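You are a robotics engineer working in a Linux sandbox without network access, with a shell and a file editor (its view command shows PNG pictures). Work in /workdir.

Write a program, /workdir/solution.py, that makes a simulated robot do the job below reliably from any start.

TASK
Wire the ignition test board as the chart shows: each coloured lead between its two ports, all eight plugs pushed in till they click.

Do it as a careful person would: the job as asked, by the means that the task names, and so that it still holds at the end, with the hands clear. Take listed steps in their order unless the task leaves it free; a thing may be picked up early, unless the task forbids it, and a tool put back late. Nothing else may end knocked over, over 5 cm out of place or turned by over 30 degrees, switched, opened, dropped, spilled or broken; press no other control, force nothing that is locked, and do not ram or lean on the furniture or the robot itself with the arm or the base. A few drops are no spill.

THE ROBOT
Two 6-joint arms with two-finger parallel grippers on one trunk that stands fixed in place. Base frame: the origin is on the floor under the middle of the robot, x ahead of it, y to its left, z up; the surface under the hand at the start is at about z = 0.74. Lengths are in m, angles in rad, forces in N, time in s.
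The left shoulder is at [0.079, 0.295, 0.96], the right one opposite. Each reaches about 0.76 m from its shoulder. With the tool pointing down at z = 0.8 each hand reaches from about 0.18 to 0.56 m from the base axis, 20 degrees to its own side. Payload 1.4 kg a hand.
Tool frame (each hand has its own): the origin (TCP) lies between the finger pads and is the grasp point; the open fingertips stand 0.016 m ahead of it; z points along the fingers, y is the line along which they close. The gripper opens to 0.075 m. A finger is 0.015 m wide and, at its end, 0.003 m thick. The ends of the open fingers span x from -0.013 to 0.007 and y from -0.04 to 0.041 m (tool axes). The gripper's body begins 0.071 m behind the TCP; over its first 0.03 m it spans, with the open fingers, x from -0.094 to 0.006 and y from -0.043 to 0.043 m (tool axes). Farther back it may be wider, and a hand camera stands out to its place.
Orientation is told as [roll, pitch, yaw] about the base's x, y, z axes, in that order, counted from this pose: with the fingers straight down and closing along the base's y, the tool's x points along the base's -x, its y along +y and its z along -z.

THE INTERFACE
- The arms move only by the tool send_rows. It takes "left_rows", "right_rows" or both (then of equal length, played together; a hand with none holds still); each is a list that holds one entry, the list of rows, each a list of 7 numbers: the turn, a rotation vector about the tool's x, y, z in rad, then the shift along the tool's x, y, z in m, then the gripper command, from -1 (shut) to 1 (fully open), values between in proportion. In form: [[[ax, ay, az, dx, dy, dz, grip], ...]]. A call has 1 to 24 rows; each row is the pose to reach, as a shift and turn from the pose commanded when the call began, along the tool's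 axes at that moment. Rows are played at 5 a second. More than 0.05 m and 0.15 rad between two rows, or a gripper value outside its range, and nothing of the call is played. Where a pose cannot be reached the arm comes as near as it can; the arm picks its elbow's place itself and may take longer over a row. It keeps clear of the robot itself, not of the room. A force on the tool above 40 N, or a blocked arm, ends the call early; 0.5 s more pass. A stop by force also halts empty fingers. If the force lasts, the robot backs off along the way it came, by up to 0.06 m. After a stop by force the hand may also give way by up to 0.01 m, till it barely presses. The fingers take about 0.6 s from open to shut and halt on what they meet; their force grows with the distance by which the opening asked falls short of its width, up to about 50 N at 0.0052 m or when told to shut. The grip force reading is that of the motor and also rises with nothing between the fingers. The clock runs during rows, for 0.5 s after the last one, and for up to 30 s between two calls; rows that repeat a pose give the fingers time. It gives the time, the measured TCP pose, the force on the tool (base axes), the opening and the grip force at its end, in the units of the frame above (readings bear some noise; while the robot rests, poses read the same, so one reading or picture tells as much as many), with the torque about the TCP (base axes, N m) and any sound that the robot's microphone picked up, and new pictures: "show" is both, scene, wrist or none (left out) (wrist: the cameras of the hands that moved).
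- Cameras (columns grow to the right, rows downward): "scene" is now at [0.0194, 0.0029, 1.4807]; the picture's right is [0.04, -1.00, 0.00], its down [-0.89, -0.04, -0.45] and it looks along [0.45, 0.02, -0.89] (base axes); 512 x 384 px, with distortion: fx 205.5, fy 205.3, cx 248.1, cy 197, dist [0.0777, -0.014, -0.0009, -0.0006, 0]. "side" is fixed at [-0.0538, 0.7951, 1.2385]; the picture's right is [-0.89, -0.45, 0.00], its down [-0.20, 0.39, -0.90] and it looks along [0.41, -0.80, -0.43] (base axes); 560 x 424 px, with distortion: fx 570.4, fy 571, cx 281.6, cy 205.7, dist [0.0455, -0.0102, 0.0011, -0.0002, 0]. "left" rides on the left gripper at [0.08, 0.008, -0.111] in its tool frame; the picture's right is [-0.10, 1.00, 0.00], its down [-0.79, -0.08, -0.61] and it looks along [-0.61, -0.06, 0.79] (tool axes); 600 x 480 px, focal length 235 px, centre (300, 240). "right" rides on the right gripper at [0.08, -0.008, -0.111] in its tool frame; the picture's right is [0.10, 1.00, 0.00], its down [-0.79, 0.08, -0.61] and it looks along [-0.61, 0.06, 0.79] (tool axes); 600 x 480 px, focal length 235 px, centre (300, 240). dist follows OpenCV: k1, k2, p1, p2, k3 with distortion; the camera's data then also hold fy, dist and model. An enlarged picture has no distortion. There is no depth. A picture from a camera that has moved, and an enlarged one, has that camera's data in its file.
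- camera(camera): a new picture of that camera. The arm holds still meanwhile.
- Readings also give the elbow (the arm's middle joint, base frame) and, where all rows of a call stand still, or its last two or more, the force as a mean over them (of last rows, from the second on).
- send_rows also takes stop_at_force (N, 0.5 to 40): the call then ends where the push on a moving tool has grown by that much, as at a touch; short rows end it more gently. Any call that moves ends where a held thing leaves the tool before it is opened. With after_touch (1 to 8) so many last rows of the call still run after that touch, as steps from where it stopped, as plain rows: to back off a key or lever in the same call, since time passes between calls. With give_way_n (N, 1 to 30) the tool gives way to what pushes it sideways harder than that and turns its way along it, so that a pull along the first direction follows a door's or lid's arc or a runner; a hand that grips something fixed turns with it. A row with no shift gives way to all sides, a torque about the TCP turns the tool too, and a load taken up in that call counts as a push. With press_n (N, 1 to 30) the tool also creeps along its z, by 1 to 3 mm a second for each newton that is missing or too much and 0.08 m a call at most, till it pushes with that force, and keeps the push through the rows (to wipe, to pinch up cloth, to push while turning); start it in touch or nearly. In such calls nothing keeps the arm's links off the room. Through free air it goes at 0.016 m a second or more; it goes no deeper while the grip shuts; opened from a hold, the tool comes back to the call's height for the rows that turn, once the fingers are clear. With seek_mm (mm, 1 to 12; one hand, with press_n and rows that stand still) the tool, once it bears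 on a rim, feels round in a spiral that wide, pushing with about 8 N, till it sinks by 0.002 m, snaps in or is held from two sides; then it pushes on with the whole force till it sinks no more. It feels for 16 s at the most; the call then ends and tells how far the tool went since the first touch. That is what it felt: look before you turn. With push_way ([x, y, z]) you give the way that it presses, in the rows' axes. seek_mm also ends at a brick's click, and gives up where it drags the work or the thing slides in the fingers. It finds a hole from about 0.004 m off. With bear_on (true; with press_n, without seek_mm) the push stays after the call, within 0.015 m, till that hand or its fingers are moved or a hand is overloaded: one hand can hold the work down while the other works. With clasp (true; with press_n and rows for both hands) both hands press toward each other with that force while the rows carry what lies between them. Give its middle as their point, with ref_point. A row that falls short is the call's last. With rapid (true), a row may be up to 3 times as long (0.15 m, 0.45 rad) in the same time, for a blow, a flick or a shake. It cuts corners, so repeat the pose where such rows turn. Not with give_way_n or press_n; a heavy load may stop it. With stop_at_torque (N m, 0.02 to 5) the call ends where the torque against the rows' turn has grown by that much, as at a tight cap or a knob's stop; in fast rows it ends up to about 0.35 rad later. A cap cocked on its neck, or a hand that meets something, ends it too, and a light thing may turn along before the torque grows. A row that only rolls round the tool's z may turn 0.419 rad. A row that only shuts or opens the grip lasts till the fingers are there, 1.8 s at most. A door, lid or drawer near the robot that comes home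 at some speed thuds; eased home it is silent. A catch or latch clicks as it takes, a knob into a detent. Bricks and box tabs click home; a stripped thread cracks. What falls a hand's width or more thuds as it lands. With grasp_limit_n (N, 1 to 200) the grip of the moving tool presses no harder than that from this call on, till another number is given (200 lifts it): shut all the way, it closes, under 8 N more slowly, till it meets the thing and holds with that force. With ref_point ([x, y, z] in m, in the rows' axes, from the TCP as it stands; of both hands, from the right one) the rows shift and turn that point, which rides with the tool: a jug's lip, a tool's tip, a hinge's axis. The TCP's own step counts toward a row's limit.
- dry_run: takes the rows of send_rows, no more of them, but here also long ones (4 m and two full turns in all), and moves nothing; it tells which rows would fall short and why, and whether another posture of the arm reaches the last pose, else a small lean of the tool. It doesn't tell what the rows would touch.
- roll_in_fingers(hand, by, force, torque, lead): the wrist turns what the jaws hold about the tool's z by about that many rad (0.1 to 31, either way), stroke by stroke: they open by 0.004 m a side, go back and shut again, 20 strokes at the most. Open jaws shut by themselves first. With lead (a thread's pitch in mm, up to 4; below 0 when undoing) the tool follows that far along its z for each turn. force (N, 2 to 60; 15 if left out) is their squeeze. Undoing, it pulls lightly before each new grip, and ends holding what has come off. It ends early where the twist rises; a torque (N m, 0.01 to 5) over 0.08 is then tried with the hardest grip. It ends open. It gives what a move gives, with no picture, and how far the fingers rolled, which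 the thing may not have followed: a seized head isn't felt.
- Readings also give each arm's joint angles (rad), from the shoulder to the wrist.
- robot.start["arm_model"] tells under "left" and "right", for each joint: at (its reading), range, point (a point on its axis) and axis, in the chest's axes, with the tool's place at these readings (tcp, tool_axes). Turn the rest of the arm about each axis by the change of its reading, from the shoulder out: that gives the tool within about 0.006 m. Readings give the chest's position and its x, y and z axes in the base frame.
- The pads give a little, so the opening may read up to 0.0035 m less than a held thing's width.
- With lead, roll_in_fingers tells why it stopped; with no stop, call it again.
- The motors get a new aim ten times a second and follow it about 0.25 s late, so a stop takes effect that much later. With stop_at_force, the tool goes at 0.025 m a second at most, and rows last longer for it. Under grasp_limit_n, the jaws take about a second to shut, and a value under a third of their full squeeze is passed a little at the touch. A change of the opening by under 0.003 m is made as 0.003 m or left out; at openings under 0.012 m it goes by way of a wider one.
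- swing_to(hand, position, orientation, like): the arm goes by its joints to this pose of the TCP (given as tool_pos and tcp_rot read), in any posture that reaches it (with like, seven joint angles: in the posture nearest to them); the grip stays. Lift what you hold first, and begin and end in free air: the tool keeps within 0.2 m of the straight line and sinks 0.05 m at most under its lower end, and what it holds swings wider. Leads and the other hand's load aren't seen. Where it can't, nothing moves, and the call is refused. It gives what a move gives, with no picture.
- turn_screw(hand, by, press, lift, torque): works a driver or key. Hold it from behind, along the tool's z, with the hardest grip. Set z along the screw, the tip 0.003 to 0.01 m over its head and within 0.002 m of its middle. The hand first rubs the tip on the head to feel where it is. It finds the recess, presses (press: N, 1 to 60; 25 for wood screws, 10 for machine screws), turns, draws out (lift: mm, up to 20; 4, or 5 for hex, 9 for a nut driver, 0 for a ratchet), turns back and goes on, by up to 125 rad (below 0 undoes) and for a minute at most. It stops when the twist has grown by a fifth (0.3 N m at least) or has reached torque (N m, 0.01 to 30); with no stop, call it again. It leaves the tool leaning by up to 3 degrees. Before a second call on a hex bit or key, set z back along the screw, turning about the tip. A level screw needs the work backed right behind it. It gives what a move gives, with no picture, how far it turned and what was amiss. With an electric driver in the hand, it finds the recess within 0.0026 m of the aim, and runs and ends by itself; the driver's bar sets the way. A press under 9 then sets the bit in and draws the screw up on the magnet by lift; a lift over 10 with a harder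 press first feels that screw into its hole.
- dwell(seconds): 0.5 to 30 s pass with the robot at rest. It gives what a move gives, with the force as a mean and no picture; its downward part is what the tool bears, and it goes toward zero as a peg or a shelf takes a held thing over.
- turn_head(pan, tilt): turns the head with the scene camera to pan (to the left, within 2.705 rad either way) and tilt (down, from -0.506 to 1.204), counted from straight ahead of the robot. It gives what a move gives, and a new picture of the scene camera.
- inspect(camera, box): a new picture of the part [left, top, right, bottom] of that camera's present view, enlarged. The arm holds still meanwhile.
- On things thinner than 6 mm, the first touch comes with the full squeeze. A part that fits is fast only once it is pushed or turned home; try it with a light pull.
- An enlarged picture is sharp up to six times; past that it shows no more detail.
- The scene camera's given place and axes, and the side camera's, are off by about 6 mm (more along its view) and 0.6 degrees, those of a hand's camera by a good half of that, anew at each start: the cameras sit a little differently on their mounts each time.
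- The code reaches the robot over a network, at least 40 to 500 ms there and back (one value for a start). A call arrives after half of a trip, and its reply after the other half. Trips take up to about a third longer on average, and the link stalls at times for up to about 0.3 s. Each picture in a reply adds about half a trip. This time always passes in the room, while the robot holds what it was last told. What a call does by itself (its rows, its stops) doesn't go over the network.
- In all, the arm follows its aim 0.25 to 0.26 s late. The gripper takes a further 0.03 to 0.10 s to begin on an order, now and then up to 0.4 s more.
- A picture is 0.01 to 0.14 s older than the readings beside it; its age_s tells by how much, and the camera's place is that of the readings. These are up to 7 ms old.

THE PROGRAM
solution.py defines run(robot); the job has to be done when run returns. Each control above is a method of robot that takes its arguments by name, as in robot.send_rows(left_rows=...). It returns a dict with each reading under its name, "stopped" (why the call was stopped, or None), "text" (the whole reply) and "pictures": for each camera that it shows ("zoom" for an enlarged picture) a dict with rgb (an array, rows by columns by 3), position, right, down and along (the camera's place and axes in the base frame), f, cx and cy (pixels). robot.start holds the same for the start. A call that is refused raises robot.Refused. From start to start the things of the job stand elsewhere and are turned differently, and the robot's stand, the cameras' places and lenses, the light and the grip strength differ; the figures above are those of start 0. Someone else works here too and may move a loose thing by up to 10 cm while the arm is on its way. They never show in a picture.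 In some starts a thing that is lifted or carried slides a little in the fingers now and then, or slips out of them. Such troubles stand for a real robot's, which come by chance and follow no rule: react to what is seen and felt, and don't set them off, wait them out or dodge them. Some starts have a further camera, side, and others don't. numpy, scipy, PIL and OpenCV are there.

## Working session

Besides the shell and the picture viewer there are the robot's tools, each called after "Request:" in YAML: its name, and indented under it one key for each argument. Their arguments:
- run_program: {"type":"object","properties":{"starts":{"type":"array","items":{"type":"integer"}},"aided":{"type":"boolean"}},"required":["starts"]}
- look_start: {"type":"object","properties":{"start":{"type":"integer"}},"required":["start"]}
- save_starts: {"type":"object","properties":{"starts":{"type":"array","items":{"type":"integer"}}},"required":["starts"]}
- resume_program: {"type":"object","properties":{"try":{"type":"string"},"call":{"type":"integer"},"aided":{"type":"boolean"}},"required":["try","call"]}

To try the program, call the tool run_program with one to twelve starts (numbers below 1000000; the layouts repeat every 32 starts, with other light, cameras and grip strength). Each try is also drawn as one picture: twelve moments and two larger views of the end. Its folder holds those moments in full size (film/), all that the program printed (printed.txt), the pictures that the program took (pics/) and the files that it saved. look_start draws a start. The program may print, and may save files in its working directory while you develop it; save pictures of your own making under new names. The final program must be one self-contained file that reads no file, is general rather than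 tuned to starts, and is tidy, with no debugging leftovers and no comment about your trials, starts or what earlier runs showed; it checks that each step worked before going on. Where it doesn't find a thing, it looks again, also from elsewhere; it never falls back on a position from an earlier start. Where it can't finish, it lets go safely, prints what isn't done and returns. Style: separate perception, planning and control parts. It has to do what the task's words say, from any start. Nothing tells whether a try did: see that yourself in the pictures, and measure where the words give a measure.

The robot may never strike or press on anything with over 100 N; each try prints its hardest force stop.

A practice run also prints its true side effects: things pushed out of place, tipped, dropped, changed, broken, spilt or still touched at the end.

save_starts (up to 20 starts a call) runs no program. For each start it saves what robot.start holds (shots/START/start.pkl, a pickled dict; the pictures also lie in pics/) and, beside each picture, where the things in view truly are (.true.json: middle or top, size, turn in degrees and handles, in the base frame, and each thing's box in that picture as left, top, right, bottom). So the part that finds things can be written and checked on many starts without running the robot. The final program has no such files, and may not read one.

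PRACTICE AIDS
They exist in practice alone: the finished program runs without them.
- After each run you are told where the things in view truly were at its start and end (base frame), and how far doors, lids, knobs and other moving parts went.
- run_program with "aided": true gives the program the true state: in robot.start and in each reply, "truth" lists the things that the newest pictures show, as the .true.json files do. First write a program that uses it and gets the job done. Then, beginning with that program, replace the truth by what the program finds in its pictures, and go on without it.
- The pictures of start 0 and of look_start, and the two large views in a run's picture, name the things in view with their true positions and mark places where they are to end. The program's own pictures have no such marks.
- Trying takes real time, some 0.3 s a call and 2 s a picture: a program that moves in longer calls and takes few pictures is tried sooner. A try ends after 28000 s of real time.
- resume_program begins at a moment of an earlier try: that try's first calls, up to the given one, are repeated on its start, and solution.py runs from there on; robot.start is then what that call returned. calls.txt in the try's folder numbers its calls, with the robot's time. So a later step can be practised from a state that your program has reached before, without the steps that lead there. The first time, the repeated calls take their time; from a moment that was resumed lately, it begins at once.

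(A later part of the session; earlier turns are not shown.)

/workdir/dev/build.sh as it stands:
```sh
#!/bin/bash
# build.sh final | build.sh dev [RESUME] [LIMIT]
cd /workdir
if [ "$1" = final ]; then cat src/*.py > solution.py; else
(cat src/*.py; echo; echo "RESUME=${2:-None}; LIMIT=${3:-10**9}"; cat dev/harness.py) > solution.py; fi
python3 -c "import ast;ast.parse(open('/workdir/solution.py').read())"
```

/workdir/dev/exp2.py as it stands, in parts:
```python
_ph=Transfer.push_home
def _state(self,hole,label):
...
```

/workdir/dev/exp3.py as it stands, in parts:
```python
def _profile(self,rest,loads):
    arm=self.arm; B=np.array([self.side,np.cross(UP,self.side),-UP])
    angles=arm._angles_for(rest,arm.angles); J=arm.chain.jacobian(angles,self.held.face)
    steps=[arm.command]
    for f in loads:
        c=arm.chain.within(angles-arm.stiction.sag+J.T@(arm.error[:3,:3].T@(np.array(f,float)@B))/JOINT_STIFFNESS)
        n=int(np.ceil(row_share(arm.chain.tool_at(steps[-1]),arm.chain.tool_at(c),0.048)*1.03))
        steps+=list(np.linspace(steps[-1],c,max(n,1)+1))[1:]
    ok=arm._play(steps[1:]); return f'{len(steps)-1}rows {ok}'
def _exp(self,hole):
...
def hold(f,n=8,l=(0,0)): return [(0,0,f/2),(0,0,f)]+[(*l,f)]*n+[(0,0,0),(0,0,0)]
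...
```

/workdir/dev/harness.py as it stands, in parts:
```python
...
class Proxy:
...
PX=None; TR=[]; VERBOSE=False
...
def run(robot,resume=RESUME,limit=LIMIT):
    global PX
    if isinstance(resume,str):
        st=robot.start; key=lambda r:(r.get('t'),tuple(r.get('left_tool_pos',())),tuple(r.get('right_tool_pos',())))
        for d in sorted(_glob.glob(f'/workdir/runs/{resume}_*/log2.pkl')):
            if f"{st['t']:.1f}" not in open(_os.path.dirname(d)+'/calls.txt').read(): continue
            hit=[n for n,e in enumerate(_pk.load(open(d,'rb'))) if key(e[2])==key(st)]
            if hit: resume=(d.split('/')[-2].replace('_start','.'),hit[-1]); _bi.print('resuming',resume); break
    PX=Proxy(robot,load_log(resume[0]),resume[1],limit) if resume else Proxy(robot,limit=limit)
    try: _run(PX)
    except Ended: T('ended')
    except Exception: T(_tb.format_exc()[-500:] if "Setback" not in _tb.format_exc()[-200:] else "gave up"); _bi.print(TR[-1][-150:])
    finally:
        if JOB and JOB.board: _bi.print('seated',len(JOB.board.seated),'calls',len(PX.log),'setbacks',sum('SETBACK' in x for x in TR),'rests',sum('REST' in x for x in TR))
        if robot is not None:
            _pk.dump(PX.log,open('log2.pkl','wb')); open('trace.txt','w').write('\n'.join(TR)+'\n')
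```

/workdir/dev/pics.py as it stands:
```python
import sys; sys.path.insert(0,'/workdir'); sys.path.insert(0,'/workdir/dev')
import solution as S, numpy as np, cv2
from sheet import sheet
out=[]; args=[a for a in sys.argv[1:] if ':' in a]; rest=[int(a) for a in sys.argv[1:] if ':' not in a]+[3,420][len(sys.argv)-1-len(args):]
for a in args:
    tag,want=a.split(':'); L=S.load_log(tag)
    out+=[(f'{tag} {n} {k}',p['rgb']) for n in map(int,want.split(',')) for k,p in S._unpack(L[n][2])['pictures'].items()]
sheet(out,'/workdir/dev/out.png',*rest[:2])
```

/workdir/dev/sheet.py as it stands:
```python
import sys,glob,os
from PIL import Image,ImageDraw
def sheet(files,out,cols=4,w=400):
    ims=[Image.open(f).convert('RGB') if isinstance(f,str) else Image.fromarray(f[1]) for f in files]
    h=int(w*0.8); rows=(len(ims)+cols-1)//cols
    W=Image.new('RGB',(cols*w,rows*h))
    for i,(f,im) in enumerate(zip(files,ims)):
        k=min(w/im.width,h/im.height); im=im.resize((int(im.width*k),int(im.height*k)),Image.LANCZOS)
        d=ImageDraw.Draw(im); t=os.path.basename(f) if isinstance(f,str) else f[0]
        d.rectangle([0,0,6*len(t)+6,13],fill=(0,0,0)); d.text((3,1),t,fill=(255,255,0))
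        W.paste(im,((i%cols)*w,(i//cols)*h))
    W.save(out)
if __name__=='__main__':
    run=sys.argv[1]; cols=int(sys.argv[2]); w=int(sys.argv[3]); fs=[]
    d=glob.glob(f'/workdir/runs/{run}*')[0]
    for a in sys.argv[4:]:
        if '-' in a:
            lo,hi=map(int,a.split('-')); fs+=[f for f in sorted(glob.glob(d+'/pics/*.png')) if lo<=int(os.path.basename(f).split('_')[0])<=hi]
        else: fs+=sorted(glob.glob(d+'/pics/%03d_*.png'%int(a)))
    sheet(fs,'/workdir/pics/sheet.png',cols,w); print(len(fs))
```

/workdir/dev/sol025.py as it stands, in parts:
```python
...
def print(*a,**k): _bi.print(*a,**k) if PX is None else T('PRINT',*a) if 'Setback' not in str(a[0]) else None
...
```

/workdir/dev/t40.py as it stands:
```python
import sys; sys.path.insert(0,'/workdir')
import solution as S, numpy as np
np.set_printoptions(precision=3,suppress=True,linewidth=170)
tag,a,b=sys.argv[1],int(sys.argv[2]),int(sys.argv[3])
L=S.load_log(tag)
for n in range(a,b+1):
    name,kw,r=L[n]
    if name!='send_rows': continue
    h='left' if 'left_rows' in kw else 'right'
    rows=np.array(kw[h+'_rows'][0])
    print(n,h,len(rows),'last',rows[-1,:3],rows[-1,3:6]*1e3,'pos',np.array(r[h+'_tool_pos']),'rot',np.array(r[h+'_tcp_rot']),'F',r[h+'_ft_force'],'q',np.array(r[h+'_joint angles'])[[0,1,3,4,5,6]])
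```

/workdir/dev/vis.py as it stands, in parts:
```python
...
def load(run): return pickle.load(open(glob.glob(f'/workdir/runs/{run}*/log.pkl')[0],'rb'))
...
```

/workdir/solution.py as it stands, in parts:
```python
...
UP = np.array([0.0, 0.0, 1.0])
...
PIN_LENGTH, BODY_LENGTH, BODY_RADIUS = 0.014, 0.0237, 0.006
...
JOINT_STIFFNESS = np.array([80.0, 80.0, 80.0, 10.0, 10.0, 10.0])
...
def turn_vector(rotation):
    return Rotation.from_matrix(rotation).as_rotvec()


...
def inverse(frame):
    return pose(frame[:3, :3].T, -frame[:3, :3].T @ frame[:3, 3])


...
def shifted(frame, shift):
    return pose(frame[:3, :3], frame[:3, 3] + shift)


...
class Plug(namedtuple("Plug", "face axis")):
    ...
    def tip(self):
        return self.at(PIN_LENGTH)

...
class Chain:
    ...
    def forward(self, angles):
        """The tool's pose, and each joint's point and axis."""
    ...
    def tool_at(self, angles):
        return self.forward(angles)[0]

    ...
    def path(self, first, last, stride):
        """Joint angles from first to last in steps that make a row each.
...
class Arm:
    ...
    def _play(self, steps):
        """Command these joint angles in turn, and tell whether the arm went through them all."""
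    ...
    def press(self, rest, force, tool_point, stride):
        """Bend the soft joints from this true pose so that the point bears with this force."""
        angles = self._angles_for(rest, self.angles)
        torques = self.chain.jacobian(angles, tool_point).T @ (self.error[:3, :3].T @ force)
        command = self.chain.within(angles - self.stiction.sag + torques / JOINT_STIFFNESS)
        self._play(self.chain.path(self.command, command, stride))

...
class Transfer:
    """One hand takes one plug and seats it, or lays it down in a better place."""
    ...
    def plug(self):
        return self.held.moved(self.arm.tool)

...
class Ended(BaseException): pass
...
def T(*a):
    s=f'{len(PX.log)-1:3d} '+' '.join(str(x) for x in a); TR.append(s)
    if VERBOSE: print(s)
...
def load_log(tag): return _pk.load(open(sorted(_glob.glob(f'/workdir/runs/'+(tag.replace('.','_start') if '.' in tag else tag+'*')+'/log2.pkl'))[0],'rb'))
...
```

```bash
cd /workdir; cat runs/029_start8/printed.txt | head; ls -l --time-style=full-iso runs/025_start*/trace.txt runs/025_start*/solution.py runs/02[4-9]*/film.png runs/03*/film.png dev/sol025.py | awk '{print $7,$9}'; python3 - <<'E'
import pickle
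L=pickle.load(open('/workdir/runs/025_start8/log2.pkl','rb'))
print(L[33][0],{k:v for k,v in L[33][2].items() if k not in('pictures','truth')})
E
```

```text
lution.py", line 1690, in call
    if n<=s.upto and n<len(s.old):
       ^^^^^^^^^
TypeError: '<=' not supported between instances of 'int' and 'str'

21:06:52.077159933 dev/sol025.py
00:00:00.000000000 runs/024_start1/film.png
00:00:00.000000000 runs/025_start0/film.png
21:07:27.405445781 runs/025_start0/solution.py
21:30:32.679627126 runs/025_start0/trace.txt
00:00:00.000000000 runs/025_start1/film.png
21:07:25.636477676 runs/025_start1/solution.py
21:34:54.688545279 runs/025_start1/trace.txt
00:00:00.000000000 runs/025_start2/film.png
21:07:26.994586728 runs/025_start2/solution.py
21:38:06.609734702 runs/025_start2/trace.txt
00:00:00.000000000 runs/025_start3/film.png
21:07:59.901879305 runs/025_start3/solution.py
21:38:34.427147948 runs/025_start3/trace.txt
00:00:00.000000000 runs/025_start6/film.png
21:07:24.327929912 runs/025_start6/solution.py
22:00:25.728467564 runs/025_start6/trace.txt
00:00:00.000000000 runs/025_start8/film.png
21:08:03.253882082 runs/025_start8/solution.py
21:24:45.993393477 runs/025_start8/trace.txt
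00:00:00.000000000 runs/026_start6/film.png
00:00:00.000000000 runs/027_start6/film.png
00:00:00.000000000 runs/028_start6/film.png
00:00:00.000000000 runs/029_start8/film.png
00:00:00.000000000 runs/030_start2/film.png
00:00:00.000000000 runs/031_start0/film.png
camera {'stopped': None, 'text': 'taken', 'taken': ''}
```

```bash
cd /workdir; python3 - <<'E'
s=open('dev/harness.py').read()
a=s.index("        st=robot.start; key="); b=s.index("    PX=Proxy(robot,load_log")
s=s[:a]+"""        st=robot.start
        def same(r):
            if r.get('pictures'): return all(k in st.get('pictures',{}) and np.allclose(p['position'],st['pictures'][k]['position'],atol=1e-7) and p['f']==st['pictures'][k]['f'] for k,p in r['pictures'].items())
            return all(r.get(k)==st.get(k) for k in ('t','left_tool_pos','right_tool_pos'))
        for d in sorted(_glob.glob(f'/workdir/runs/{resume}_*/log2.pkl')):
            hit=[n for n,e in enumerate(_pk.load(open(d,'rb'))) if n and same(e[2])]
            if hit: resume=(d.split('/')[-2].replace('_start','.'),hit[-1]); _bi.print('resuming',resume,hit); break
        else: _bi.print('no match',list(st),{k:p['position'] for k,p in st.get('pictures',{}).items()}); return
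"""+s[b:]
open('dev/harness.py','w').write(s)
E
dev/build.sh dev "'025'"; cat dev/exp2.py dev/exp3.py >> solution.py
```

```text
(no output)
```

Request:
resume_program:
  try: "025_start8"
  call: 33
  aided: true

```text
start 8: the program ran to its end; ended at 43 s after 0 calls; force stops 0; side effects: ig green lead b is still touched; picture: runs/032_start8/film.png
truly, at the start (base frame, m): red lead middle [0.238, 0.089, 0.743]; red bullet plug middle [0.272, 0.285, 0.746], turned 169.0 degrees; red bullet plug middle [0.226, -0.108, 0.746], turned 5.0 degrees; white lead middle [0.242, 0.067, 0.746]; white bullet plug middle [0.22, 0.223, 0.746], turned -167.0 degrees; white bullet plug middle [0.24, -0.091, 0.746], turned -3.0 degrees; yellow lead middle [0.283, 0.042, 0.742]; yellow bullet plug middle [0.291, 0.241, 0.746], turned 172.0 degrees; yellow bullet plug middle [0.274, -0.156, 0.746], turned 172.0 degrees; green lead middle [0.334, 0.022, 0.742]; green bullet plug middle [0.338, 0.181, 0.746], turned 0.0 degrees; green bullet plug middle [0.331, -0.137, 0.746], turned 10.0 degrees; countershaft middle [0.45, 0.395, 0.795], turned 90.0 degrees; case dowel middle [0.34, 0.4, 0.754], turned 90.0 degrees; thrust washer middle [0.282, 0.4, 0.748], turned 90.0 degrees; shift drum middle [0.4, 0.445, 0.791], turned 90.0 degrees
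truly, at the end (base frame, m): red lead middle [0.238, 0.089, 0.743]; red bullet plug middle [0.272, 0.285, 0.746], turned 169.0 degrees; red bullet plug middle [0.226, -0.108, 0.746], turned 5.0 degrees; white lead middle [0.242, 0.067, 0.746]; white bullet plug middle [0.22, 0.223, 0.746], turned -167.0 degrees; white bullet plug middle [0.24, -0.091, 0.746], turned -3.0 degrees; yellow lead middle [0.283, 0.042, 0.742]; yellow bullet plug middle [0.291, 0.241, 0.746], turned 172.0 degrees; yellow bullet plug middle [0.274, -0.156, 0.746], turned 172.0 degrees; green lead middle [0.417, 0.006, 0.82]; green bullet plug middle [0.339, 0.11, 0.748], turned -152.0 degrees; green bullet plug middle [0.432, -0.08, 0.8], turned 8.0 degrees; shift drum middle [0.4, 0.445, 0.791], turned 90.0 degrees; countershaft middle [0.45, 0.395, 0.795], turned 90.0 degrees; blue work t-shirt middle [0.419, -0.357, 0.783], its own corners (two of the hem, then the upper outer ends) [[0.535, -0.391, 0.742], [0.465, -0.249, 0.742], [0.414, -0.279, 0.749], [0.443, -0.399, 0.741]], the middle of its top edge [0.351, -0.253, 0.745], 12% lying open; case dowel middle [0.34, 0.45, 0.754], turned 90.0 degrees
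no match ['stopped', 'text', 't', 'left_tool_pos', 'left_tcp_rot', 'left_ft_force', 'left_wrist_torque', 'left_grip_width', 'left_grip_force', 'left_joint angles', 'left_elbow', 'right_tool_pos', 'right_tcp_rot', 'right_ft_force', 'right_wrist_torque', 'right_grip_width', 'right_grip_force', 'right_joint angles', 'right_elbow', 'chest position', 'chest axes', 'head pan, tilt', 'taken', 'truth', 'pictures', 'arm_model'] {'right': array([ 0.2769, -0.1003,  0.8201])}
```

```bash
cd /workdir; python3 - <<'E'
import pickle
L=pickle.load(open('/workdir/runs/025_start8/log2.pkl','rb'))
print({k:v for k,v in L[33][2]['pictures']['right'].items() if k!='rgb'})
s=open('dev/harness.py').read()
a=s.index("        def same(r):"); b=s.index("    PX=Proxy(robot,load_log")
s=s[:a]+"""        best=[]
        for d in sorted(_glob.glob(f'/workdir/runs/{resume}_*/log2.pkl')):
            ts={int(l.split()[0]):float(l.split()[1]) for l in open(_os.path.dirname(d)+'/calls.txt') if l[0].isdigit()}
            ns=[n for n,t in ts.items() if abs(t-st['t'])<0.35]
            L=_pk.load(open(d,'rb')) if ns else None
            for n in ns:
                if n>=len(L): continue
                r=next(e[2] for e in L[n::-1] if 'left_tool_pos' in e[2])
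                best.append((sum(np.abs(np.subtract(r[k],st[k])).sum() for k in ('left_tool_pos','right_tool_pos'))+.01*abs(ts[n]-st['t'])+(set(L[n][2].get('pictures',{}))!=set(st['pictures']))*.002,-n,d))
        _,n,d=min(best); resume=(d.split('/')[-2].replace('_start','.'),-n); _bi.print('resuming',resume,round(_,4))
"""+s[b:]
open('dev/harness.py','w').write(s)
E
dev/build.sh dev "'025'"; cat dev/exp2.py dev/exp3.py >> solution.py
```

```text
{'position': array([ 0.2768, -0.1004,  0.82  ]), 'right': array([-0.2463,  0.969 ,  0.018 ]), 'down': array([-0.1571, -0.0582,  0.9859]), 'along': array([0.9564, 0.24  , 0.1666]), 'f': 234.9, 'cx': 300.0, 'cy': 240.0, 'age_s': 0.045}
```

Request:
resume_program:
  try: "025_start8"
  call: 33
  aided: true

```text
start 8: the program ran to its end; ended at 80 s after 23 calls; force stops 0; side effects: ig green lead b is still touched; picture: runs/033_start8/film.png
truly, at the start (base frame, m): red lead middle [0.238, 0.089, 0.743]; red bullet plug middle [0.272, 0.285, 0.746], turned 169.0 degrees; red bullet plug middle [0.226, -0.108, 0.746], turned 5.0 degrees; white lead middle [0.242, 0.067, 0.746]; white bullet plug middle [0.22, 0.223, 0.746], turned -167.0 degrees; white bullet plug middle [0.24, -0.091, 0.746], turned -3.0 degrees; yellow lead middle [0.283, 0.042, 0.742]; yellow bullet plug middle [0.291, 0.241, 0.746], turned 172.0 degrees; yellow bullet plug middle [0.274, -0.156, 0.746], turned 172.0 degrees; green lead middle [0.334, 0.022, 0.742]; green bullet plug middle [0.338, 0.181, 0.746], turned 0.0 degrees; green bullet plug middle [0.331, -0.137, 0.746], turned 10.0 degrees; countershaft middle [0.45, 0.395, 0.795], turned 90.0 degrees; case dowel middle [0.34, 0.4, 0.754], turned 90.0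 degrees; thrust washer middle [0.282, 0.4, 0.748], turned 90.0 degrees; shift drum middle [0.4, 0.445, 0.791], turned 90.0 degrees
truly, at the end (base frame, m): red lead middle [0.238, 0.089, 0.743]; red bullet plug middle [0.272, 0.285, 0.746], turned 169.0 degrees; red bullet plug middle [0.226, -0.108, 0.746], turned 5.0 degrees; white lead middle [0.242, 0.067, 0.746]; white bullet plug middle [0.22, 0.223, 0.746], turned -167.0 degrees; white bullet plug middle [0.24, -0.091, 0.746], turned -3.0 degrees; yellow lead middle [0.283, 0.042, 0.742]; yellow bullet plug middle [0.291, 0.241, 0.746], turned 172.0 degrees; yellow bullet plug middle [0.274, -0.156, 0.746], turned 172.0 degrees; green lead middle [0.419, 0.007, 0.815]; green bullet plug middle [0.34, 0.111, 0.748], turned -149.0 degrees; green bullet plug middle [0.432, -0.08, 0.791], turned 8.0 degrees; shift drum middle [0.4, 0.445, 0.791], turned 90.0 degrees; countershaft middle [0.45, 0.395, 0.795], turned 90.0 degrees; blue work t-shirt middle [0.419, -0.357, 0.783], its own corners (two of the hem, then the upper outer ends) [[0.535, -0.391, 0.742], [0.465, -0.249, 0.742], [0.414, -0.279, 0.749], [0.443, -0.399, 0.741]], the middle of its top edge [0.351, -0.253, 0.745], 12% lying open; case dowel middle [0.34, 0.45, 0.754], turned 90.0 degrees
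resuming ('025.8', 33) 0.0008
F0 true [0.0 0.0 0.0][0.0 -0.0 -0.0] tip [-0.1 -0.4 -1.1] tilt [0.6 0.7] lean31.1 T 2 []
F7 8rows True true [-0.7 0.4 -7.4][0.1 0.1 0.0] tip [-1.9 -0.1 -8.5] tilt [-0.9 0.7] lean32.5 T 2 []
F13 16rows True true [-0.7 0.9 -8.3][-0.7 -0.1 0.2] tip [-2.9 -0.2 -9.5] tilt [-1.4 -0.2] lean33.2 T 1 []
F15 16rows True true [-0.7 0.5 -8.0][-0.2 -0.2 -0.1] tip [-2.1 -0.1 -9.1] tilt [-0.8 0.4] lean32.7 T 1 []
F17 17rows True true [-0.4 0.7 -7.7][-0.4 -0.1 -0.0] tip [-1.9 -0.2 -8.8] tilt [-1.3 0.2] lean33.0 T 2 []
c17,2 21rows True true [0.0 0.9 -8.4][-0.7 0.7 -0.1] tip [-2.0 0.1 -9.3] tilt [-2.1 -0.0] lean33.1 T 3 []
F20 17rows True true [-0.3 0.5 -9.1][0.0 0.1 -0.1] tip [-2.2 0.1 -10.2] tilt [-1.6 0.7] lean33.2 T 2 []
c20,3 21rows False true [-0.3 0.4 -8.7][0.0 0.2 0.1] tip [-2.5 -0.2 -9.8] tilt [-2.1 0.5] lean33.6 T 2 []
[' 54 TXT ["right hand out of reach, approached as far as the arm can: row 5 (row 5: the arm would meet the robot\'s body; short by 0.016 m and 0.052 rad)", \'stopped in row 6 (right hand): the arm was blocked; the commanded pose is now the measured one\']', ' 55  loc tip[-2.2 -0.1 -9.8] tilt[1.8 -0.3]', ' 56  held out13.2 deep3.1 y0.2 lean33.6 yaw0.0 sh0.60 w10.5 truth-err[3.1 0.7 -0.8] dip88']
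seated 0 calls 57 setbacks 0 rests 0
```

```bash
cd /workdir; python3 - <<'E'
s=open('dev/exp3.py').read()
s=s[:s.index('EXPS=[')]+"EXPS=[('F7',hold(7,3))]+[(f'F15 {l}',hold(15,6,l)) for l in ((2.5,0),(-2.5,0),(0,2.5),(0,-2.5),(5,0),(-5,0),(0,5),(0,-5))]\n"
open('dev/exp3.py','w').write(s)
E
dev/build.sh dev "('025.8',33)"; cat dev/exp2.py dev/exp3.py >> solution.py; python3 dev/pics.py 033.8:43,44,55,56 2 560
```

```text
(no output)
```

Request:
resume_program:
  try: "025_start8"
  call: 33
  aided: true

```text
start 8: the program ran to its end; ended at 87 s after 29 calls; force stops 0; side effects: ig green lead b is still touched; picture: runs/034_start8/film.png
truly, at the start (base frame, m): red lead middle [0.238, 0.089, 0.743]; red bullet plug middle [0.272, 0.285, 0.746], turned 169.0 degrees; red bullet plug middle [0.226, -0.108, 0.746], turned 5.0 degrees; white lead middle [0.242, 0.067, 0.746]; white bullet plug middle [0.22, 0.223, 0.746], turned -167.0 degrees; white bullet plug middle [0.24, -0.091, 0.746], turned -3.0 degrees; yellow lead middle [0.283, 0.042, 0.742]; yellow bullet plug middle [0.291, 0.241, 0.746], turned 172.0 degrees; yellow bullet plug middle [0.274, -0.156, 0.746], turned 172.0 degrees; green lead middle [0.334, 0.022, 0.742]; green bullet plug middle [0.338, 0.181, 0.746], turned 0.0 degrees; green bullet plug middle [0.331, -0.137, 0.746], turned 10.0 degrees; countershaft middle [0.45, 0.395, 0.795], turned 90.0 degrees; case dowel middle [0.34, 0.4, 0.754], turned 90.0 degrees; thrust washer middle [0.282, 0.4, 0.748], turned 90.0 degrees; shift drum middle [0.4, 0.445, 0.791], turned 90.0 degrees
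truly, at the end (base frame, m): red lead middle [0.238, 0.089, 0.743]; red bullet plug middle [0.272, 0.285, 0.746], turned 169.0 degrees; red bullet plug middle [0.226, -0.108, 0.746], turned 5.0 degrees; white lead middle [0.242, 0.067, 0.746]; white bullet plug middle [0.22, 0.223, 0.746], turned -167.0 degrees; white bullet plug middle [0.24, -0.091, 0.746], turned -3.0 degrees; yellow lead middle [0.283, 0.042, 0.742]; yellow bullet plug middle [0.291, 0.241, 0.746], turned 172.0 degrees; yellow bullet plug middle [0.274, -0.156, 0.746], turned 172.0 degrees; green lead middle [0.419, 0.008, 0.815]; green bullet plug middle [0.34, 0.111, 0.747], turned -149.0 degrees; green bullet plug middle [0.432, -0.08, 0.791], turned 8.0 degrees; shift drum middle [0.4, 0.445, 0.791], turned 90.0 degrees; countershaft middle [0.45, 0.395, 0.795], turned 90.0 degrees; blue work t-shirt middle [0.419, -0.357, 0.783], its own corners (two of the hem, then the upper outer ends) [[0.535, -0.391, 0.742], [0.465, -0.249, 0.742], [0.414, -0.279, 0.749], [0.443, -0.399, 0.741]], the middle of its top edge [0.351, -0.253, 0.745], 12% lying open; case dowel middle [0.34, 0.45, 0.754], turned 90.0 degrees
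F0 true [0.0 0.0 0.0][-0.0 0.0 0.0] tip [-0.4 -0.5 -1.1] tilt [0.2 0.7] lean31.4 T 2 []
F7 8rows True true [-0.7 0.3 -7.6][0.2 -0.1 0.0] tip [-1.6 -1.3 -8.9] tilt [-0.9 0.7] lean32.7 T 2 []
F15 (2.5, 0) 15rows True true [-0.7 0.6 -8.0][-0.2 -0.2 -0.1] tip [-1.2 0.0 -9.0] tilt [0.2 0.5] lean31.7 T 1 []
F15 (-2.5, 0) 14rows True true [-0.3 0.6 -7.5][-0.3 0.3 -0.2] tip [-1.4 -0.0 -8.5] tilt [-0.6 0.3] lean32.0 T 2 []
F15 (0, 2.5) 15rows True true [-0.5 0.6 -8.1][-0.2 -0.2 -0.2] tip [-1.7 0.3 -8.7] tilt [-0.5 0.3] lean32.2 T 2 []
F15 (0, -2.5) 14rows True true [-0.5 0.7 -8.2][-0.4 -0.1 0.3] tip [-1.8 -1.1 -9.5] tilt [-1.3 0.1] lean33.1 T 2 []
F15 (5, 0) 15rows True true [-0.5 0.4 -8.4][0.2 -0.3 -0.1] tip [-1.9 -0.0 -9.5] tilt [-1.0 0.8] lean32.9 T 2 []
F15 (-5, 0) 14rows True true [-0.5 0.2 -8.5][0.4 -0.2 -0.0] tip [-2.2 -0.1 -9.7] tilt [-1.1 1.0] lean33.0 T 2 []
F15 (0, 5) 16rows True true [-0.5 0.3 -8.9][0.4 -0.3 -0.0] tip [-2.5 -0.1 -10.0] tilt [-1.6 0.9] lean33.5 T 2 []
F15 (0, -5) 15rows True true [-0.6 0.3 -9.0][0.3 -0.3 -0.1] tip [-2.3 -0.0 -10.1] tilt [-1.3 0.9] lean33.4 T 2 []
seated 0 calls 63 setbacks 0 rests 0
```

View /workdir/dev/out.png

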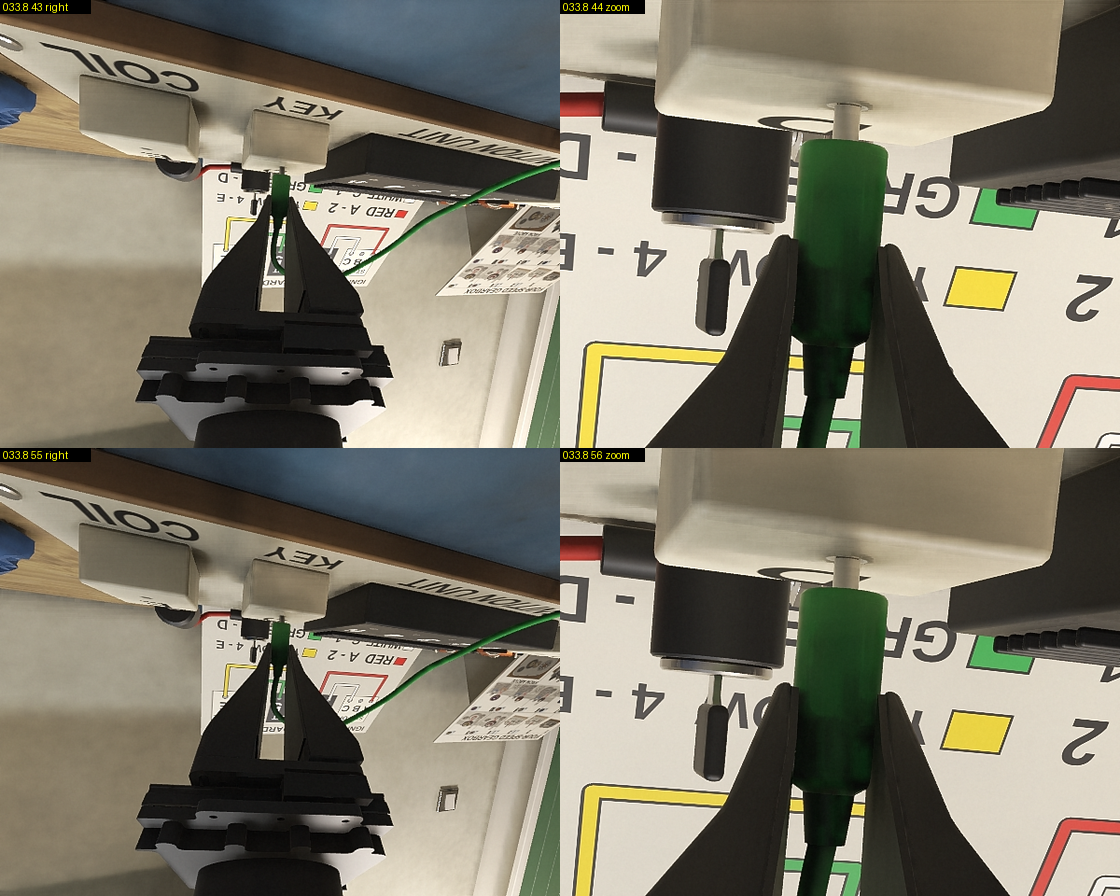

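```bash
cd /workdir; python3 - <<'E'
s=open('dev/exp3.py').read()
s=s.replace("J.T@(arm.error[:3,:3].T@(np.array(f,float)@B))/JOINT_STIFFNESS)","(J.T@(arm.error[:3,:3].T@(np.array(f[:3],float)@B))+arm.chain.forward(angles)[2]@(np.array((*f[3:],0,0)[:2])@B[:2]))/JOINT_STIFFNESS)")
s=s[:s.index('EXPS=[')]+"""def tilted(f,m,n=6): return [(0,0,f/2),(0,0,f,*m)]+[(0,0,f,*m)]*n+[(0,0,0),(0,0,0)]
EXPS=[('F7',hold(7,3))]+[(f'F15 M{m}',tilted(15,m)) for m in ((0,.15),(0,-.15),(.15,0),(-.15,0),(0,.3),(0,-.3),(.3,0),(-.3,0),(0,.5),(0,-.5))]
"""
open('dev/exp3.py','w').write(s)
E
dev/build.sh dev "('025.8',33)"; cat dev/exp2.py dev/exp3.py >> solution.py
```

```text
(no output)
```

Request:
resume_program:
  try: "025_start8"
  call: 33
  aided: true

```text
start 8: the program ran to its end; ended at 96 s after 35 calls; force stops 0; side effects: ig green lead b is still touched; picture: runs/035_start8/film.png
truly, at the start (base frame, m): red lead middle [0.238, 0.089, 0.743]; red bullet plug middle [0.272, 0.285, 0.746], turned 169.0 degrees; red bullet plug middle [0.226, -0.108, 0.746], turned 5.0 degrees; white lead middle [0.242, 0.067, 0.746]; white bullet plug middle [0.22, 0.223, 0.746], turned -167.0 degrees; white bullet plug middle [0.24, -0.091, 0.746], turned -3.0 degrees; yellow lead middle [0.283, 0.042, 0.742]; yellow bullet plug middle [0.291, 0.241, 0.746], turned 172.0 degrees; yellow bullet plug middle [0.274, -0.156, 0.746], turned 172.0 degrees; green lead middle [0.334, 0.022, 0.742]; green bullet plug middle [0.338, 0.181, 0.746], turned 0.0 degrees; green bullet plug middle [0.331, -0.137, 0.746], turned 10.0 degrees; countershaft middle [0.45, 0.395, 0.795], turned 90.0 degrees; case dowel middle [0.34, 0.4, 0.754], turned 90.0 degrees; thrust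 washer middle [0.282, 0.4, 0.748], turned 90.0 degrees; shift drum middle [0.4, 0.445, 0.791], turned 90.0 degrees
truly, at the end (base frame, m): red lead middle [0.238, 0.089, 0.743]; red bullet plug middle [0.272, 0.285, 0.746], turned 169.0 degrees; red bullet plug middle [0.226, -0.108, 0.746], turned 5.0 degrees; white lead middle [0.242, 0.067, 0.746]; white bullet plug middle [0.22, 0.223, 0.746], turned -167.0 degrees; white bullet plug middle [0.24, -0.091, 0.746], turned -3.0 degrees; yellow lead middle [0.283, 0.042, 0.742]; yellow bullet plug middle [0.291, 0.241, 0.746], turned 172.0 degrees; yellow bullet plug middle [0.274, -0.156, 0.746], turned 172.0 degrees; green lead middle [0.419, 0.007, 0.815]; green bullet plug middle [0.34, 0.111, 0.748], turned -148.0 degrees; green bullet plug middle [0.432, -0.08, 0.791], turned 8.0 degrees; shift drum middle [0.4, 0.445, 0.791], turned 90.0 degrees; countershaft middle [0.45, 0.395, 0.795], turned 90.0 degrees; blue work t-shirt middle [0.419, -0.357, 0.783], its own corners (two of the hem, then the upper outer ends) [[0.535, -0.391, 0.742], [0.465, -0.249, 0.742], [0.414, -0.279, 0.749], [0.443, -0.399, 0.741]], the middle of its top edge [0.351, -0.253, 0.745], 12% lying open; case dowel middle [0.34, 0.45, 0.754], turned 90.0 degrees
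F0 true [0.0 0.0 0.0][-0.0 0.0 0.0] tip [-0.5 -0.5 -1.1] tilt [0.1 0.7] lean31.6 T 2 []
F7 8rows True true [-0.7 0.4 -7.6][0.1 -0.2 0.0] tip [-2.0 -0.2 -9.0] tilt [-0.6 0.7] lean32.6 T 2 []
F15 M(0, 0.15) 14rows True true [-0.6 0.7 -7.8][-0.4 -0.1 0.0] tip [-2.0 -0.0 -8.8] tilt [-1.0 0.2] lean32.8 T 2 []
F15 M(0, -0.15) 15rows True true [-0.7 0.5 -8.1][-0.1 -0.4 0.0] tip [-1.6 -0.0 -9.2] tilt [-0.2 0.5] lean32.3 T 2 []
F15 M(0.15, 0) 15rows True true [-0.4 0.5 -7.7][-0.1 0.1 -0.2] tip [-1.7 0.0 -8.8] tilt [-0.9 0.6] lean32.4 T 2 []
F15 M(-0.15, 0) 14rows True true [-0.5 0.6 -8.1][-0.3 -0.2 -0.1] tip [-1.5 -0.1 -9.2] tilt [-0.4 0.3] lean32.4 T 2 []
F15 M(0, 0.3) 14rows True true [-0.5 0.6 -8.2][-0.1 -0.2 -0.0] tip [-1.7 -0.2 -9.2] tilt [-0.6 0.5] lean32.4 T 2 []
F15 M(0, -0.3) 15rows True true [-0.3 0.5 -7.9][-0.1 0.2 -0.0] tip [-2.0 -0.1 -9.0] tilt [-1.2 0.6] lean32.7 T 2 []
F15 M(0.3, 0) 15rows True true [-0.4 0.3 -8.2][0.3 -0.0 0.1] tip [-2.5 -0.1 -9.4] tilt [-1.7 0.9] lean33.4 T 2 []
F15 M(-0.3, 0) 14rows True true [-0.5 0.6 -9.0][-0.2 -0.2 -0.0] tip [-3.2 0.2 -10.0] tilt [-2.1 0.3] lean34.0 T 2 []
F15 M(0, 0.5) 14rows True true [-0.3 0.6 -8.6][-0.3 0.2 -0.4] tip [-2.2 -0.2 -9.7] tilt [-1.9 0.3] lean33.4 T 2 []
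F15 M(0, -0.5) 15rows True true [-0.4 0.5 -8.9][-0.1 -0.1 -0.2] tip [-1.8 0.0 -10.0] tilt [-0.9 0.6] lean32.6 T 2 []
seated 0 calls 69 setbacks 0 rests 0
```

View /workdir/runs/035_start8/film.png

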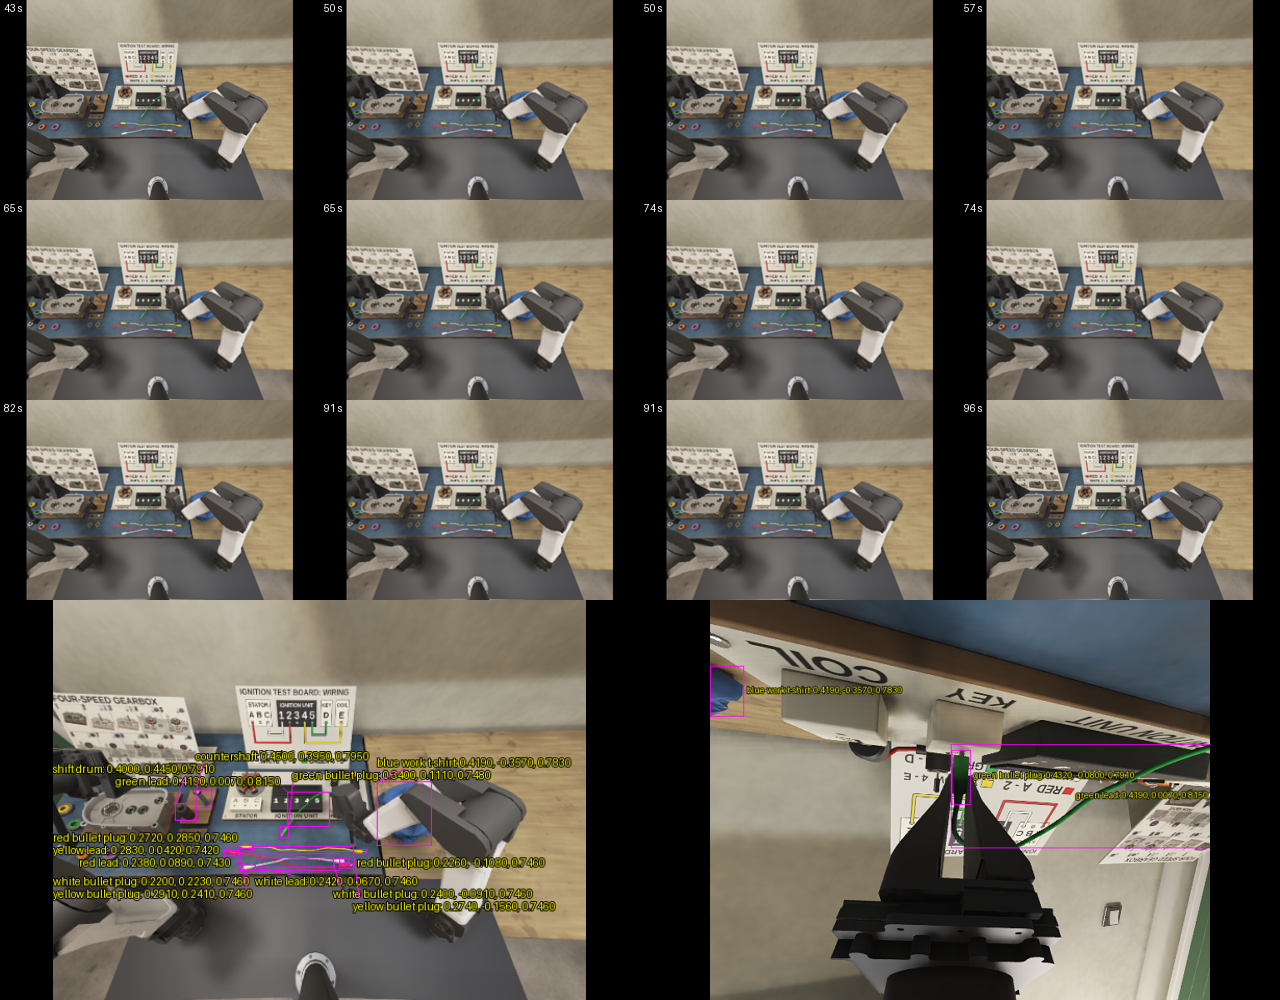

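```bash
cd /workdir; python3 dev/t40.py 035.8 32 44 | cut -c1-230;  python3 dev/t40.py 025.8 33 41 | cut -c1-230; python3 dev/t40.py 025.8 59 66 | cut -c1-230; python3 -c "
import sys; sys.path.insert(0,'/workdir')
import solution as S
L=S.load_log('035.8'); print(list(L[0][2]['pictures'])); print([t for t in L[38][2]['truth'] if 'green' in t['name']])
L=S.load_log('025.8')
for n in range(34,42): print(n,L[n][2]['right_ft_force'],L[n][2]['right_wrist_torque'],L[n][2]['right_grip_force'])"
```

```text
32 right 4 last [ 0.001  0.017 -0.01 ] [8.024 1.422 3.837] pos [ 0.409 -0.068  0.839] rot [ 0.214 -1.068  0.012] F [-1.4, -0.1, -0.8] q [ 0.707  0.333  2.505 -0.733  1.965  0.34 ]
36 right 8 last [ 0.002 -0.002  0.002] [ 6.625 -0.267  2.804] pos [ 0.41  -0.068  0.831] rot [ 0.215 -1.068  0.012] F [1.0, -0.4, 0.5] q [ 0.703  0.368  2.508 -0.771  1.963  0.339]
39 right 14 last [ 0.001 -0.004  0.   ] [ 0.355 -1.643 -0.253] pos [ 0.409 -0.068  0.831] rot [ 0.227 -1.07   0.004] F [1.2, -0.6, -0.8] q [ 0.703  0.368  2.513 -0.778  1.958  0.342]
42 right 15 last [-0.002  0.001 -0.002] [ 0.017  1.099 -0.606] pos [ 0.409 -0.067  0.831] rot [ 0.217 -1.067  0.014] F [1.7, 0.3, 0.0] q [ 0.707  0.368  2.506 -0.768  1.962  0.34 ]
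34 right 3 last [ 0.019  0.119 -0.048] [ 38.3   -10.757  -6.76 ] pos [ 0.409 -0.068  0.834] rot [ 0.216 -1.061  0.014] F [1.2, 1.8, 4.1] q [ 0.705  0.351  2.505 -0.744  1.96   0.342]
35 right 2 last [ 0.013  0.097 -0.038] [33.228 -7.774 -1.205] pos [ 0.407 -0.065  0.828] rot [ 0.213 -1.051  0.026] F [3.9, 2.1, 5.6] q [ 0.709  0.37   2.503 -0.752  1.95   0.344]
36 right 2 last [ 0.014  0.097 -0.036] [32.018 -7.499 -1.228] pos [ 0.405 -0.065  0.823] rot [ 0.213 -1.044  0.028] F [1.2, 0.4, 11.9] q [ 0.714  0.384  2.506 -0.761  1.95   0.349]
37 right 1 last [ 0.011  0.074 -0.026] [21.817 -5.715 -2.603] pos [ 0.404 -0.064  0.822] rot [ 0.203 -1.039  0.046] F [0.3, 0.2, 14.3] q [ 0.716  0.387  2.503 -0.757  1.948  0.346]
38 right 1 last [ 0.014  0.099 -0.033] [28.931 -7.592 -3.536] pos [ 0.409 -0.067  0.829] rot [ 0.215 -1.073  0.017] F [-5.2, -3.3, 7.9] q [ 0.71   0.38   2.512 -0.791  1.963  0.337]
39 right 5 last [ 0.093  0.589 -0.208] [158.012 -60.429 -65.159] pos [ 0.408 -0.067  0.83 ] rot [ 0.222 -1.077  0.017] F [-5.0, -3.6, 6.9] q [ 0.709  0.377  2.519 -0.803  1.96   0.332]
40 right 6 last [ 0.117  0.721 -0.243] [182.788 -73.969 -89.676] pos [ 0.398 -0.066  0.824] rot [ 0.234 -1.016  0.05 ] F [23.3, 7.1, -4.8] q [ 0.7    0.354  2.524 -0.737  1.892  0.342]
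41 right 1 last [ 0.054 -0.056  0.009] [-7.374 -4.002  7.324] pos [ 0.398 -0.066  0.823] rot [ 0.227 -1.028  0.024] F [14.9, 5.1, 1.3] q [ 0.714  0.365  2.525 -0.75   1.936  0.36 ]
59 right 4 last [-0.     0.011 -0.007] [4.841 1.999 3.623] pos [ 0.41 -0.07  0.84] rot [ 0.199 -0.969  0.033] F [-1.2, -1.9, -0.2] q [ 0.675  0.297  2.433 -0.531  1.902  0.368]
61 right 2 last [ 0.019  0.116 -0.04 ] [ 37.535 -11.996  -4.592] pos [ 0.41  -0.068  0.835] rot [ 0.201 -0.956  0.038] F [1.5, 0.5, 2.2] q [ 0.675  0.312  2.426 -0.532  1.892  0.37 ]
62 right 2 last [ 0.016  0.094 -0.032] [32.086 -8.063 -0.33 ] pos [ 0.408 -0.066  0.83 ] rot [ 0.202 -0.955  0.042] F [6.9, 2.4, 1.9] q [ 0.681  0.332  2.433 -0.555  1.892  0.372]
63 right 2 last [ 0.016  0.094 -0.031] [32.036 -7.721  0.708] pos [ 0.406 -0.065  0.826] rot [ 0.196 -0.948  0.058] F [2.4, -0.5, 9.7] q [ 0.682  0.342  2.436 -0.56   1.885  0.368]
64 right 1 last [ 0.012  0.071 -0.022] [21.404 -5.824 -1.71 ] pos [ 0.41  -0.067  0.831] rot [ 0.199 -0.97   0.044] F [-1.6, -2.2, 5.3] q [ 0.679  0.333  2.438 -0.576  1.897  0.361]
65 right 4 last [ 0.096  0.435 -0.128] [128.288 -47.47  -30.842] pos [ 0.41  -0.067  0.825] rot [ 0.197 -0.967  0.05 ] F [-1.0, -1.9, 2.6] q [ 0.677  0.354  2.44  -0.597  1.89   0.358]
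66 right 1 last [ 0.019 -0.045  0.024] [-12.109  -2.511   3.872] pos [ 0.411 -0.068  0.825] rot [ 0.198 -0.971  0.033] F [-5.5, -2.8, 5.7] q [ 0.677  0.358  2.438 -0.599  1.906  0.367]
['scene', 'right', 'left', 'side']
[{'name': 'green lead', 'centre': [0.419, 0.007, 0.815], 'corners': [[0.361, 0.095, 0.756], [0.433, -0.08, 0.824], [0.436, -0.079, 0.843], [0.361, 0.095, 0.756]], 'top_z': 0.859}, {'name': 'green bullet plug', 'centre': [0.34, 0.11, 0.747], 'size': [0.012, 0.012, 0.04], 'yaw': -150.0, 'tilt': 72, 'foot_top_z': [0.733, 0.762]}, {'name': 'green bullet plug', 'centre': [0.433, -0.08, 0.792], 'size': [0.012, 0.012, 0.04], 'yaw': 8.0, 'tilt': 2, 'foot_top_z': [0.772, 0.812]}]
34 [1.2, 1.8, 4.1] [0.01, -0.08, -0.02] 60.3
35 [3.9, 2.1, 5.6] [0.06, -0.2, -0.02] 59.7
36 [1.2, 0.4, 11.9] [-0.01, -0.08, 0.05] 60.9
37 [0.3, 0.2, 14.3] [-0.01, -0.23, -0.02] 60.6
38 [-5.2, -3.3, 7.9] [-0.14, 0.15, -0.01] 59.5
39 [-5.0, -3.6, 6.9] [-0.1, 0.11, -0.02] 60.2
40 [23.3, 7.1, -4.8] [0.23, -0.38, 0.08] 59.8
41 [14.9, 5.1, 1.3] [0.11, 0.0, 0.12] 60.0
```

```bash
cd /workdir; python3 - <<'E'
s=open('dev/exp3.py').read()
s=s.replace("    ok=arm._play(steps[1:])","""    s0=inverse(arm.chain.tool_at(arm.command)); P=[s0@arm.chain.tool_at(a) for a in steps[1:]]
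    r=PX.dry_run(**{arm.hand+'_rows':[[[*map(float,turn_vector(p[:3,:3])),*map(float,p[:3,3]),-1.0] for p in P]]})
    if 'short' in r['text'] and 'by' in r['text']: return 'DRY '+r['text'][:200]
    ok=arm._play(steps[1:])""")
s=s[:s.index('EXPS=[')]+"""def ramp_(f,l,n=6): return [(l[0]/2,l[1]/2,f/2),(*l,f)]+[(*l,f)]*n+[(0,0,0),(0,0,0)]
EXPS=[('F7',hold(7,3))]+[(f'F{f} {l}',ramp_(f,l)) for f,l in ((20,(-2,0)),(22,(0,0)),(22,(-2,0)),(24,(-3,0)),(26,(-4,0)),(28,(-5,0)),(31,(-6,0)))]
"""
open('dev/exp3.py','w').write(s)
E
dev/build.sh dev "('025.8',33)"; cat dev/exp2.py dev/exp3.py >> solution.py
```

```text
(no output)
```

Request:
resume_program:
  try: "025_start8"
  call: 33
  aided: true

```text
start 8: the program ran to its end; ended at 71 s after 30 calls; force stops 0; side effects: ig green lead b is still touched; picture: runs/036_start8/film.png
truly, at the start (base frame, m): red lead middle [0.238, 0.089, 0.743]; red bullet plug middle [0.272, 0.285, 0.746], turned 169.0 degrees; red bullet plug middle [0.226, -0.108, 0.746], turned 5.0 degrees; white lead middle [0.242, 0.067, 0.746]; white bullet plug middle [0.22, 0.223, 0.746], turned -167.0 degrees; white bullet plug middle [0.24, -0.091, 0.746], turned -3.0 degrees; yellow lead middle [0.283, 0.042, 0.742]; yellow bullet plug middle [0.291, 0.241, 0.746], turned 172.0 degrees; yellow bullet plug middle [0.274, -0.156, 0.746], turned 172.0 degrees; green lead middle [0.334, 0.022, 0.742]; green bullet plug middle [0.338, 0.181, 0.746], turned 0.0 degrees; green bullet plug middle [0.331, -0.137, 0.746], turned 10.0 degrees; countershaft middle [0.45, 0.395, 0.795], turned 90.0 degrees; case dowel middle [0.34, 0.4, 0.754], turned 90.0 degrees; thrust washer middle [0.282, 0.4, 0.748], turned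 90.0 degrees; shift drum middle [0.4, 0.445, 0.791], turned 90.0 degrees
truly, at the end (base frame, m): red lead middle [0.238, 0.089, 0.743]; red bullet plug middle [0.272, 0.285, 0.746], turned 169.0 degrees; red bullet plug middle [0.226, -0.108, 0.746], turned 5.0 degrees; white lead middle [0.242, 0.067, 0.746]; white bullet plug middle [0.22, 0.223, 0.746], turned -167.0 degrees; white bullet plug middle [0.24, -0.091, 0.746], turned -3.0 degrees; yellow lead middle [0.283, 0.042, 0.742]; yellow bullet plug middle [0.291, 0.241, 0.746], turned 172.0 degrees; yellow bullet plug middle [0.274, -0.156, 0.746], turned 172.0 degrees; green lead middle [0.419, 0.007, 0.815]; green bullet plug middle [0.34, 0.111, 0.747], turned -150.0 degrees; green bullet plug middle [0.432, -0.08, 0.791], turned 8.0 degrees; shift drum middle [0.4, 0.445, 0.791], turned 90.0 degrees; countershaft middle [0.45, 0.395, 0.795], turned 90.0 degrees; blue work t-shirt middle [0.419, -0.357, 0.783], its own corners (two of the hem, then the upper outer ends) [[0.535, -0.391, 0.742], [0.465, -0.249, 0.742], [0.414, -0.279, 0.749], [0.443, -0.399, 0.741]], the middle of its top edge [0.351, -0.253, 0.745], 12% lying open; case dowel middle [0.34, 0.45, 0.754], turned 90.0 degrees
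F0 true [0.0 0.0 0.0][-0.0 -0.0 0.0] tip [-0.4 -0.5 -1.1] tilt [0.2 0.7] lean31.5 T 2 []
F7 8rows True true [-0.7 0.4 -7.3][0.1 0.0 -0.0] tip [-1.5 0.0 -8.4] tilt [-0.0 0.8] lean31.7 T 2 []
F20 (-2, 0) 15rows True true [-0.5 0.8 -7.8][-0.6 0.2 0.1] tip [-1.3 -0.0 -8.8] tilt [-0.4 0.1] lean31.8 T 2 []
F22 (0, 0) DRY right hand would fall short: row 6, 7, 8, 9, 10, 11, 12 (row 6: the arm would meet the robot's body; short by 0.007 m and 0.017 rad; another posture of the arm reaches the last pose) true [-0.5 0.8 -7.8][-0.6 0.2 0.1] tip [-1.3 -0.0 -8.8] tilt [-0.4 0.1] lean31.8 T 2 []
F22 (-2, 0) 15rows True true [-0.4 0.7 -8.3][-0.4 -0.1 -0.2] tip [-1.1 -0.0 -9.4] tilt [0.0 0.3] lean31.7 T 2 []
F24 (-3, 0) 18rows True true [-0.5 0.4 -8.6][0.2 -0.1 -0.2] tip [-2.2 -0.0 -9.7] tilt [-1.0 0.8] lean32.8 T 2 []
F26 (-4, 0) DRY right hand would fall short: row 6, 7, 8, 9, 12 (row 6: the arm would meet the robot's body; short by 0.003 m and 0.017 rad; another posture of the arm reaches the last pose) true [-0.4 0.4 -8.6][0.2 -0.1 -0.2] tip [-2.1 -0.1 -9.7] tilt [-0.8 0.8] lean32.6 T 2 []
F28 (-5, 0) DRY right hand would fall short: row 6, 7, 8, 9, 10, 11, 12 (row 6: the arm would meet the robot's body; short by 0.012 m and 0.035 rad; another posture of the arm reaches the last pose) true [-0.4 0.3 -8.6][0.2 -0.1 -0.2] tip [-1.7 -0.0 -9.7] tilt [-0.5 0.9] lean32.2 T 2 []
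F31 (-6, 0) DRY right hand would fall short: row 6, 7, 8, 9, 10, 11, 12 (row 6: the arm would meet the robot's body; short by 0.026 m and 0.087 rad; another posture of the arm reaches the last pose) true [-0.4 0.3 -8.6][0.2 -0.1 -0.2] tip [-2.2 -0.1 -9.7] tilt [-1.0 0.8] lean32.8 T 2 []
seated 0 calls 64 setbacks 0 rests 0
```

```bash
cd /workdir; cat > dev/exp4.py <<'E'

def _exp(self,hole):
    if len(PX.log)<=PX.upto: return _ph(self,hole)
    arm,start,top=self.arm,self.arm.tool,self.plug.tip[2]
    room = PIN_LENGTH + top - hole[2]
    _state(self,hole,'F0')
    for f in (5,9,13,16):
        arm.press(shifted(start, -min(top - self.plug.tip[2] + .003, room) * UP), -f * UP, self.held.face, 0.02 if f < 14 else 0.048)
        r=PX.last
        if f>6: 
            _state(self,hole,f"F{f} {r[arm.hand+'_ft_force']} {r[arm.hand+'_wrist_torque']} {r['stopped']}")
            _bi.print([(t['centre'],t['tilt'],t['foot_top_z']) for t in PX.last['truth'] if t['name']=='green bullet plug'])
    _bi.print(len(PX.log)); PX.inspect(camera='side',box=[150,100,450,330]); PX.camera(camera='side')
    raise Ended()
Transfer.push_home=_exp
E
dev/build.sh dev "('025.8',33)"; cat dev/exp2.py dev/exp4.py >> solution.py
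```

```text
(no output)
```

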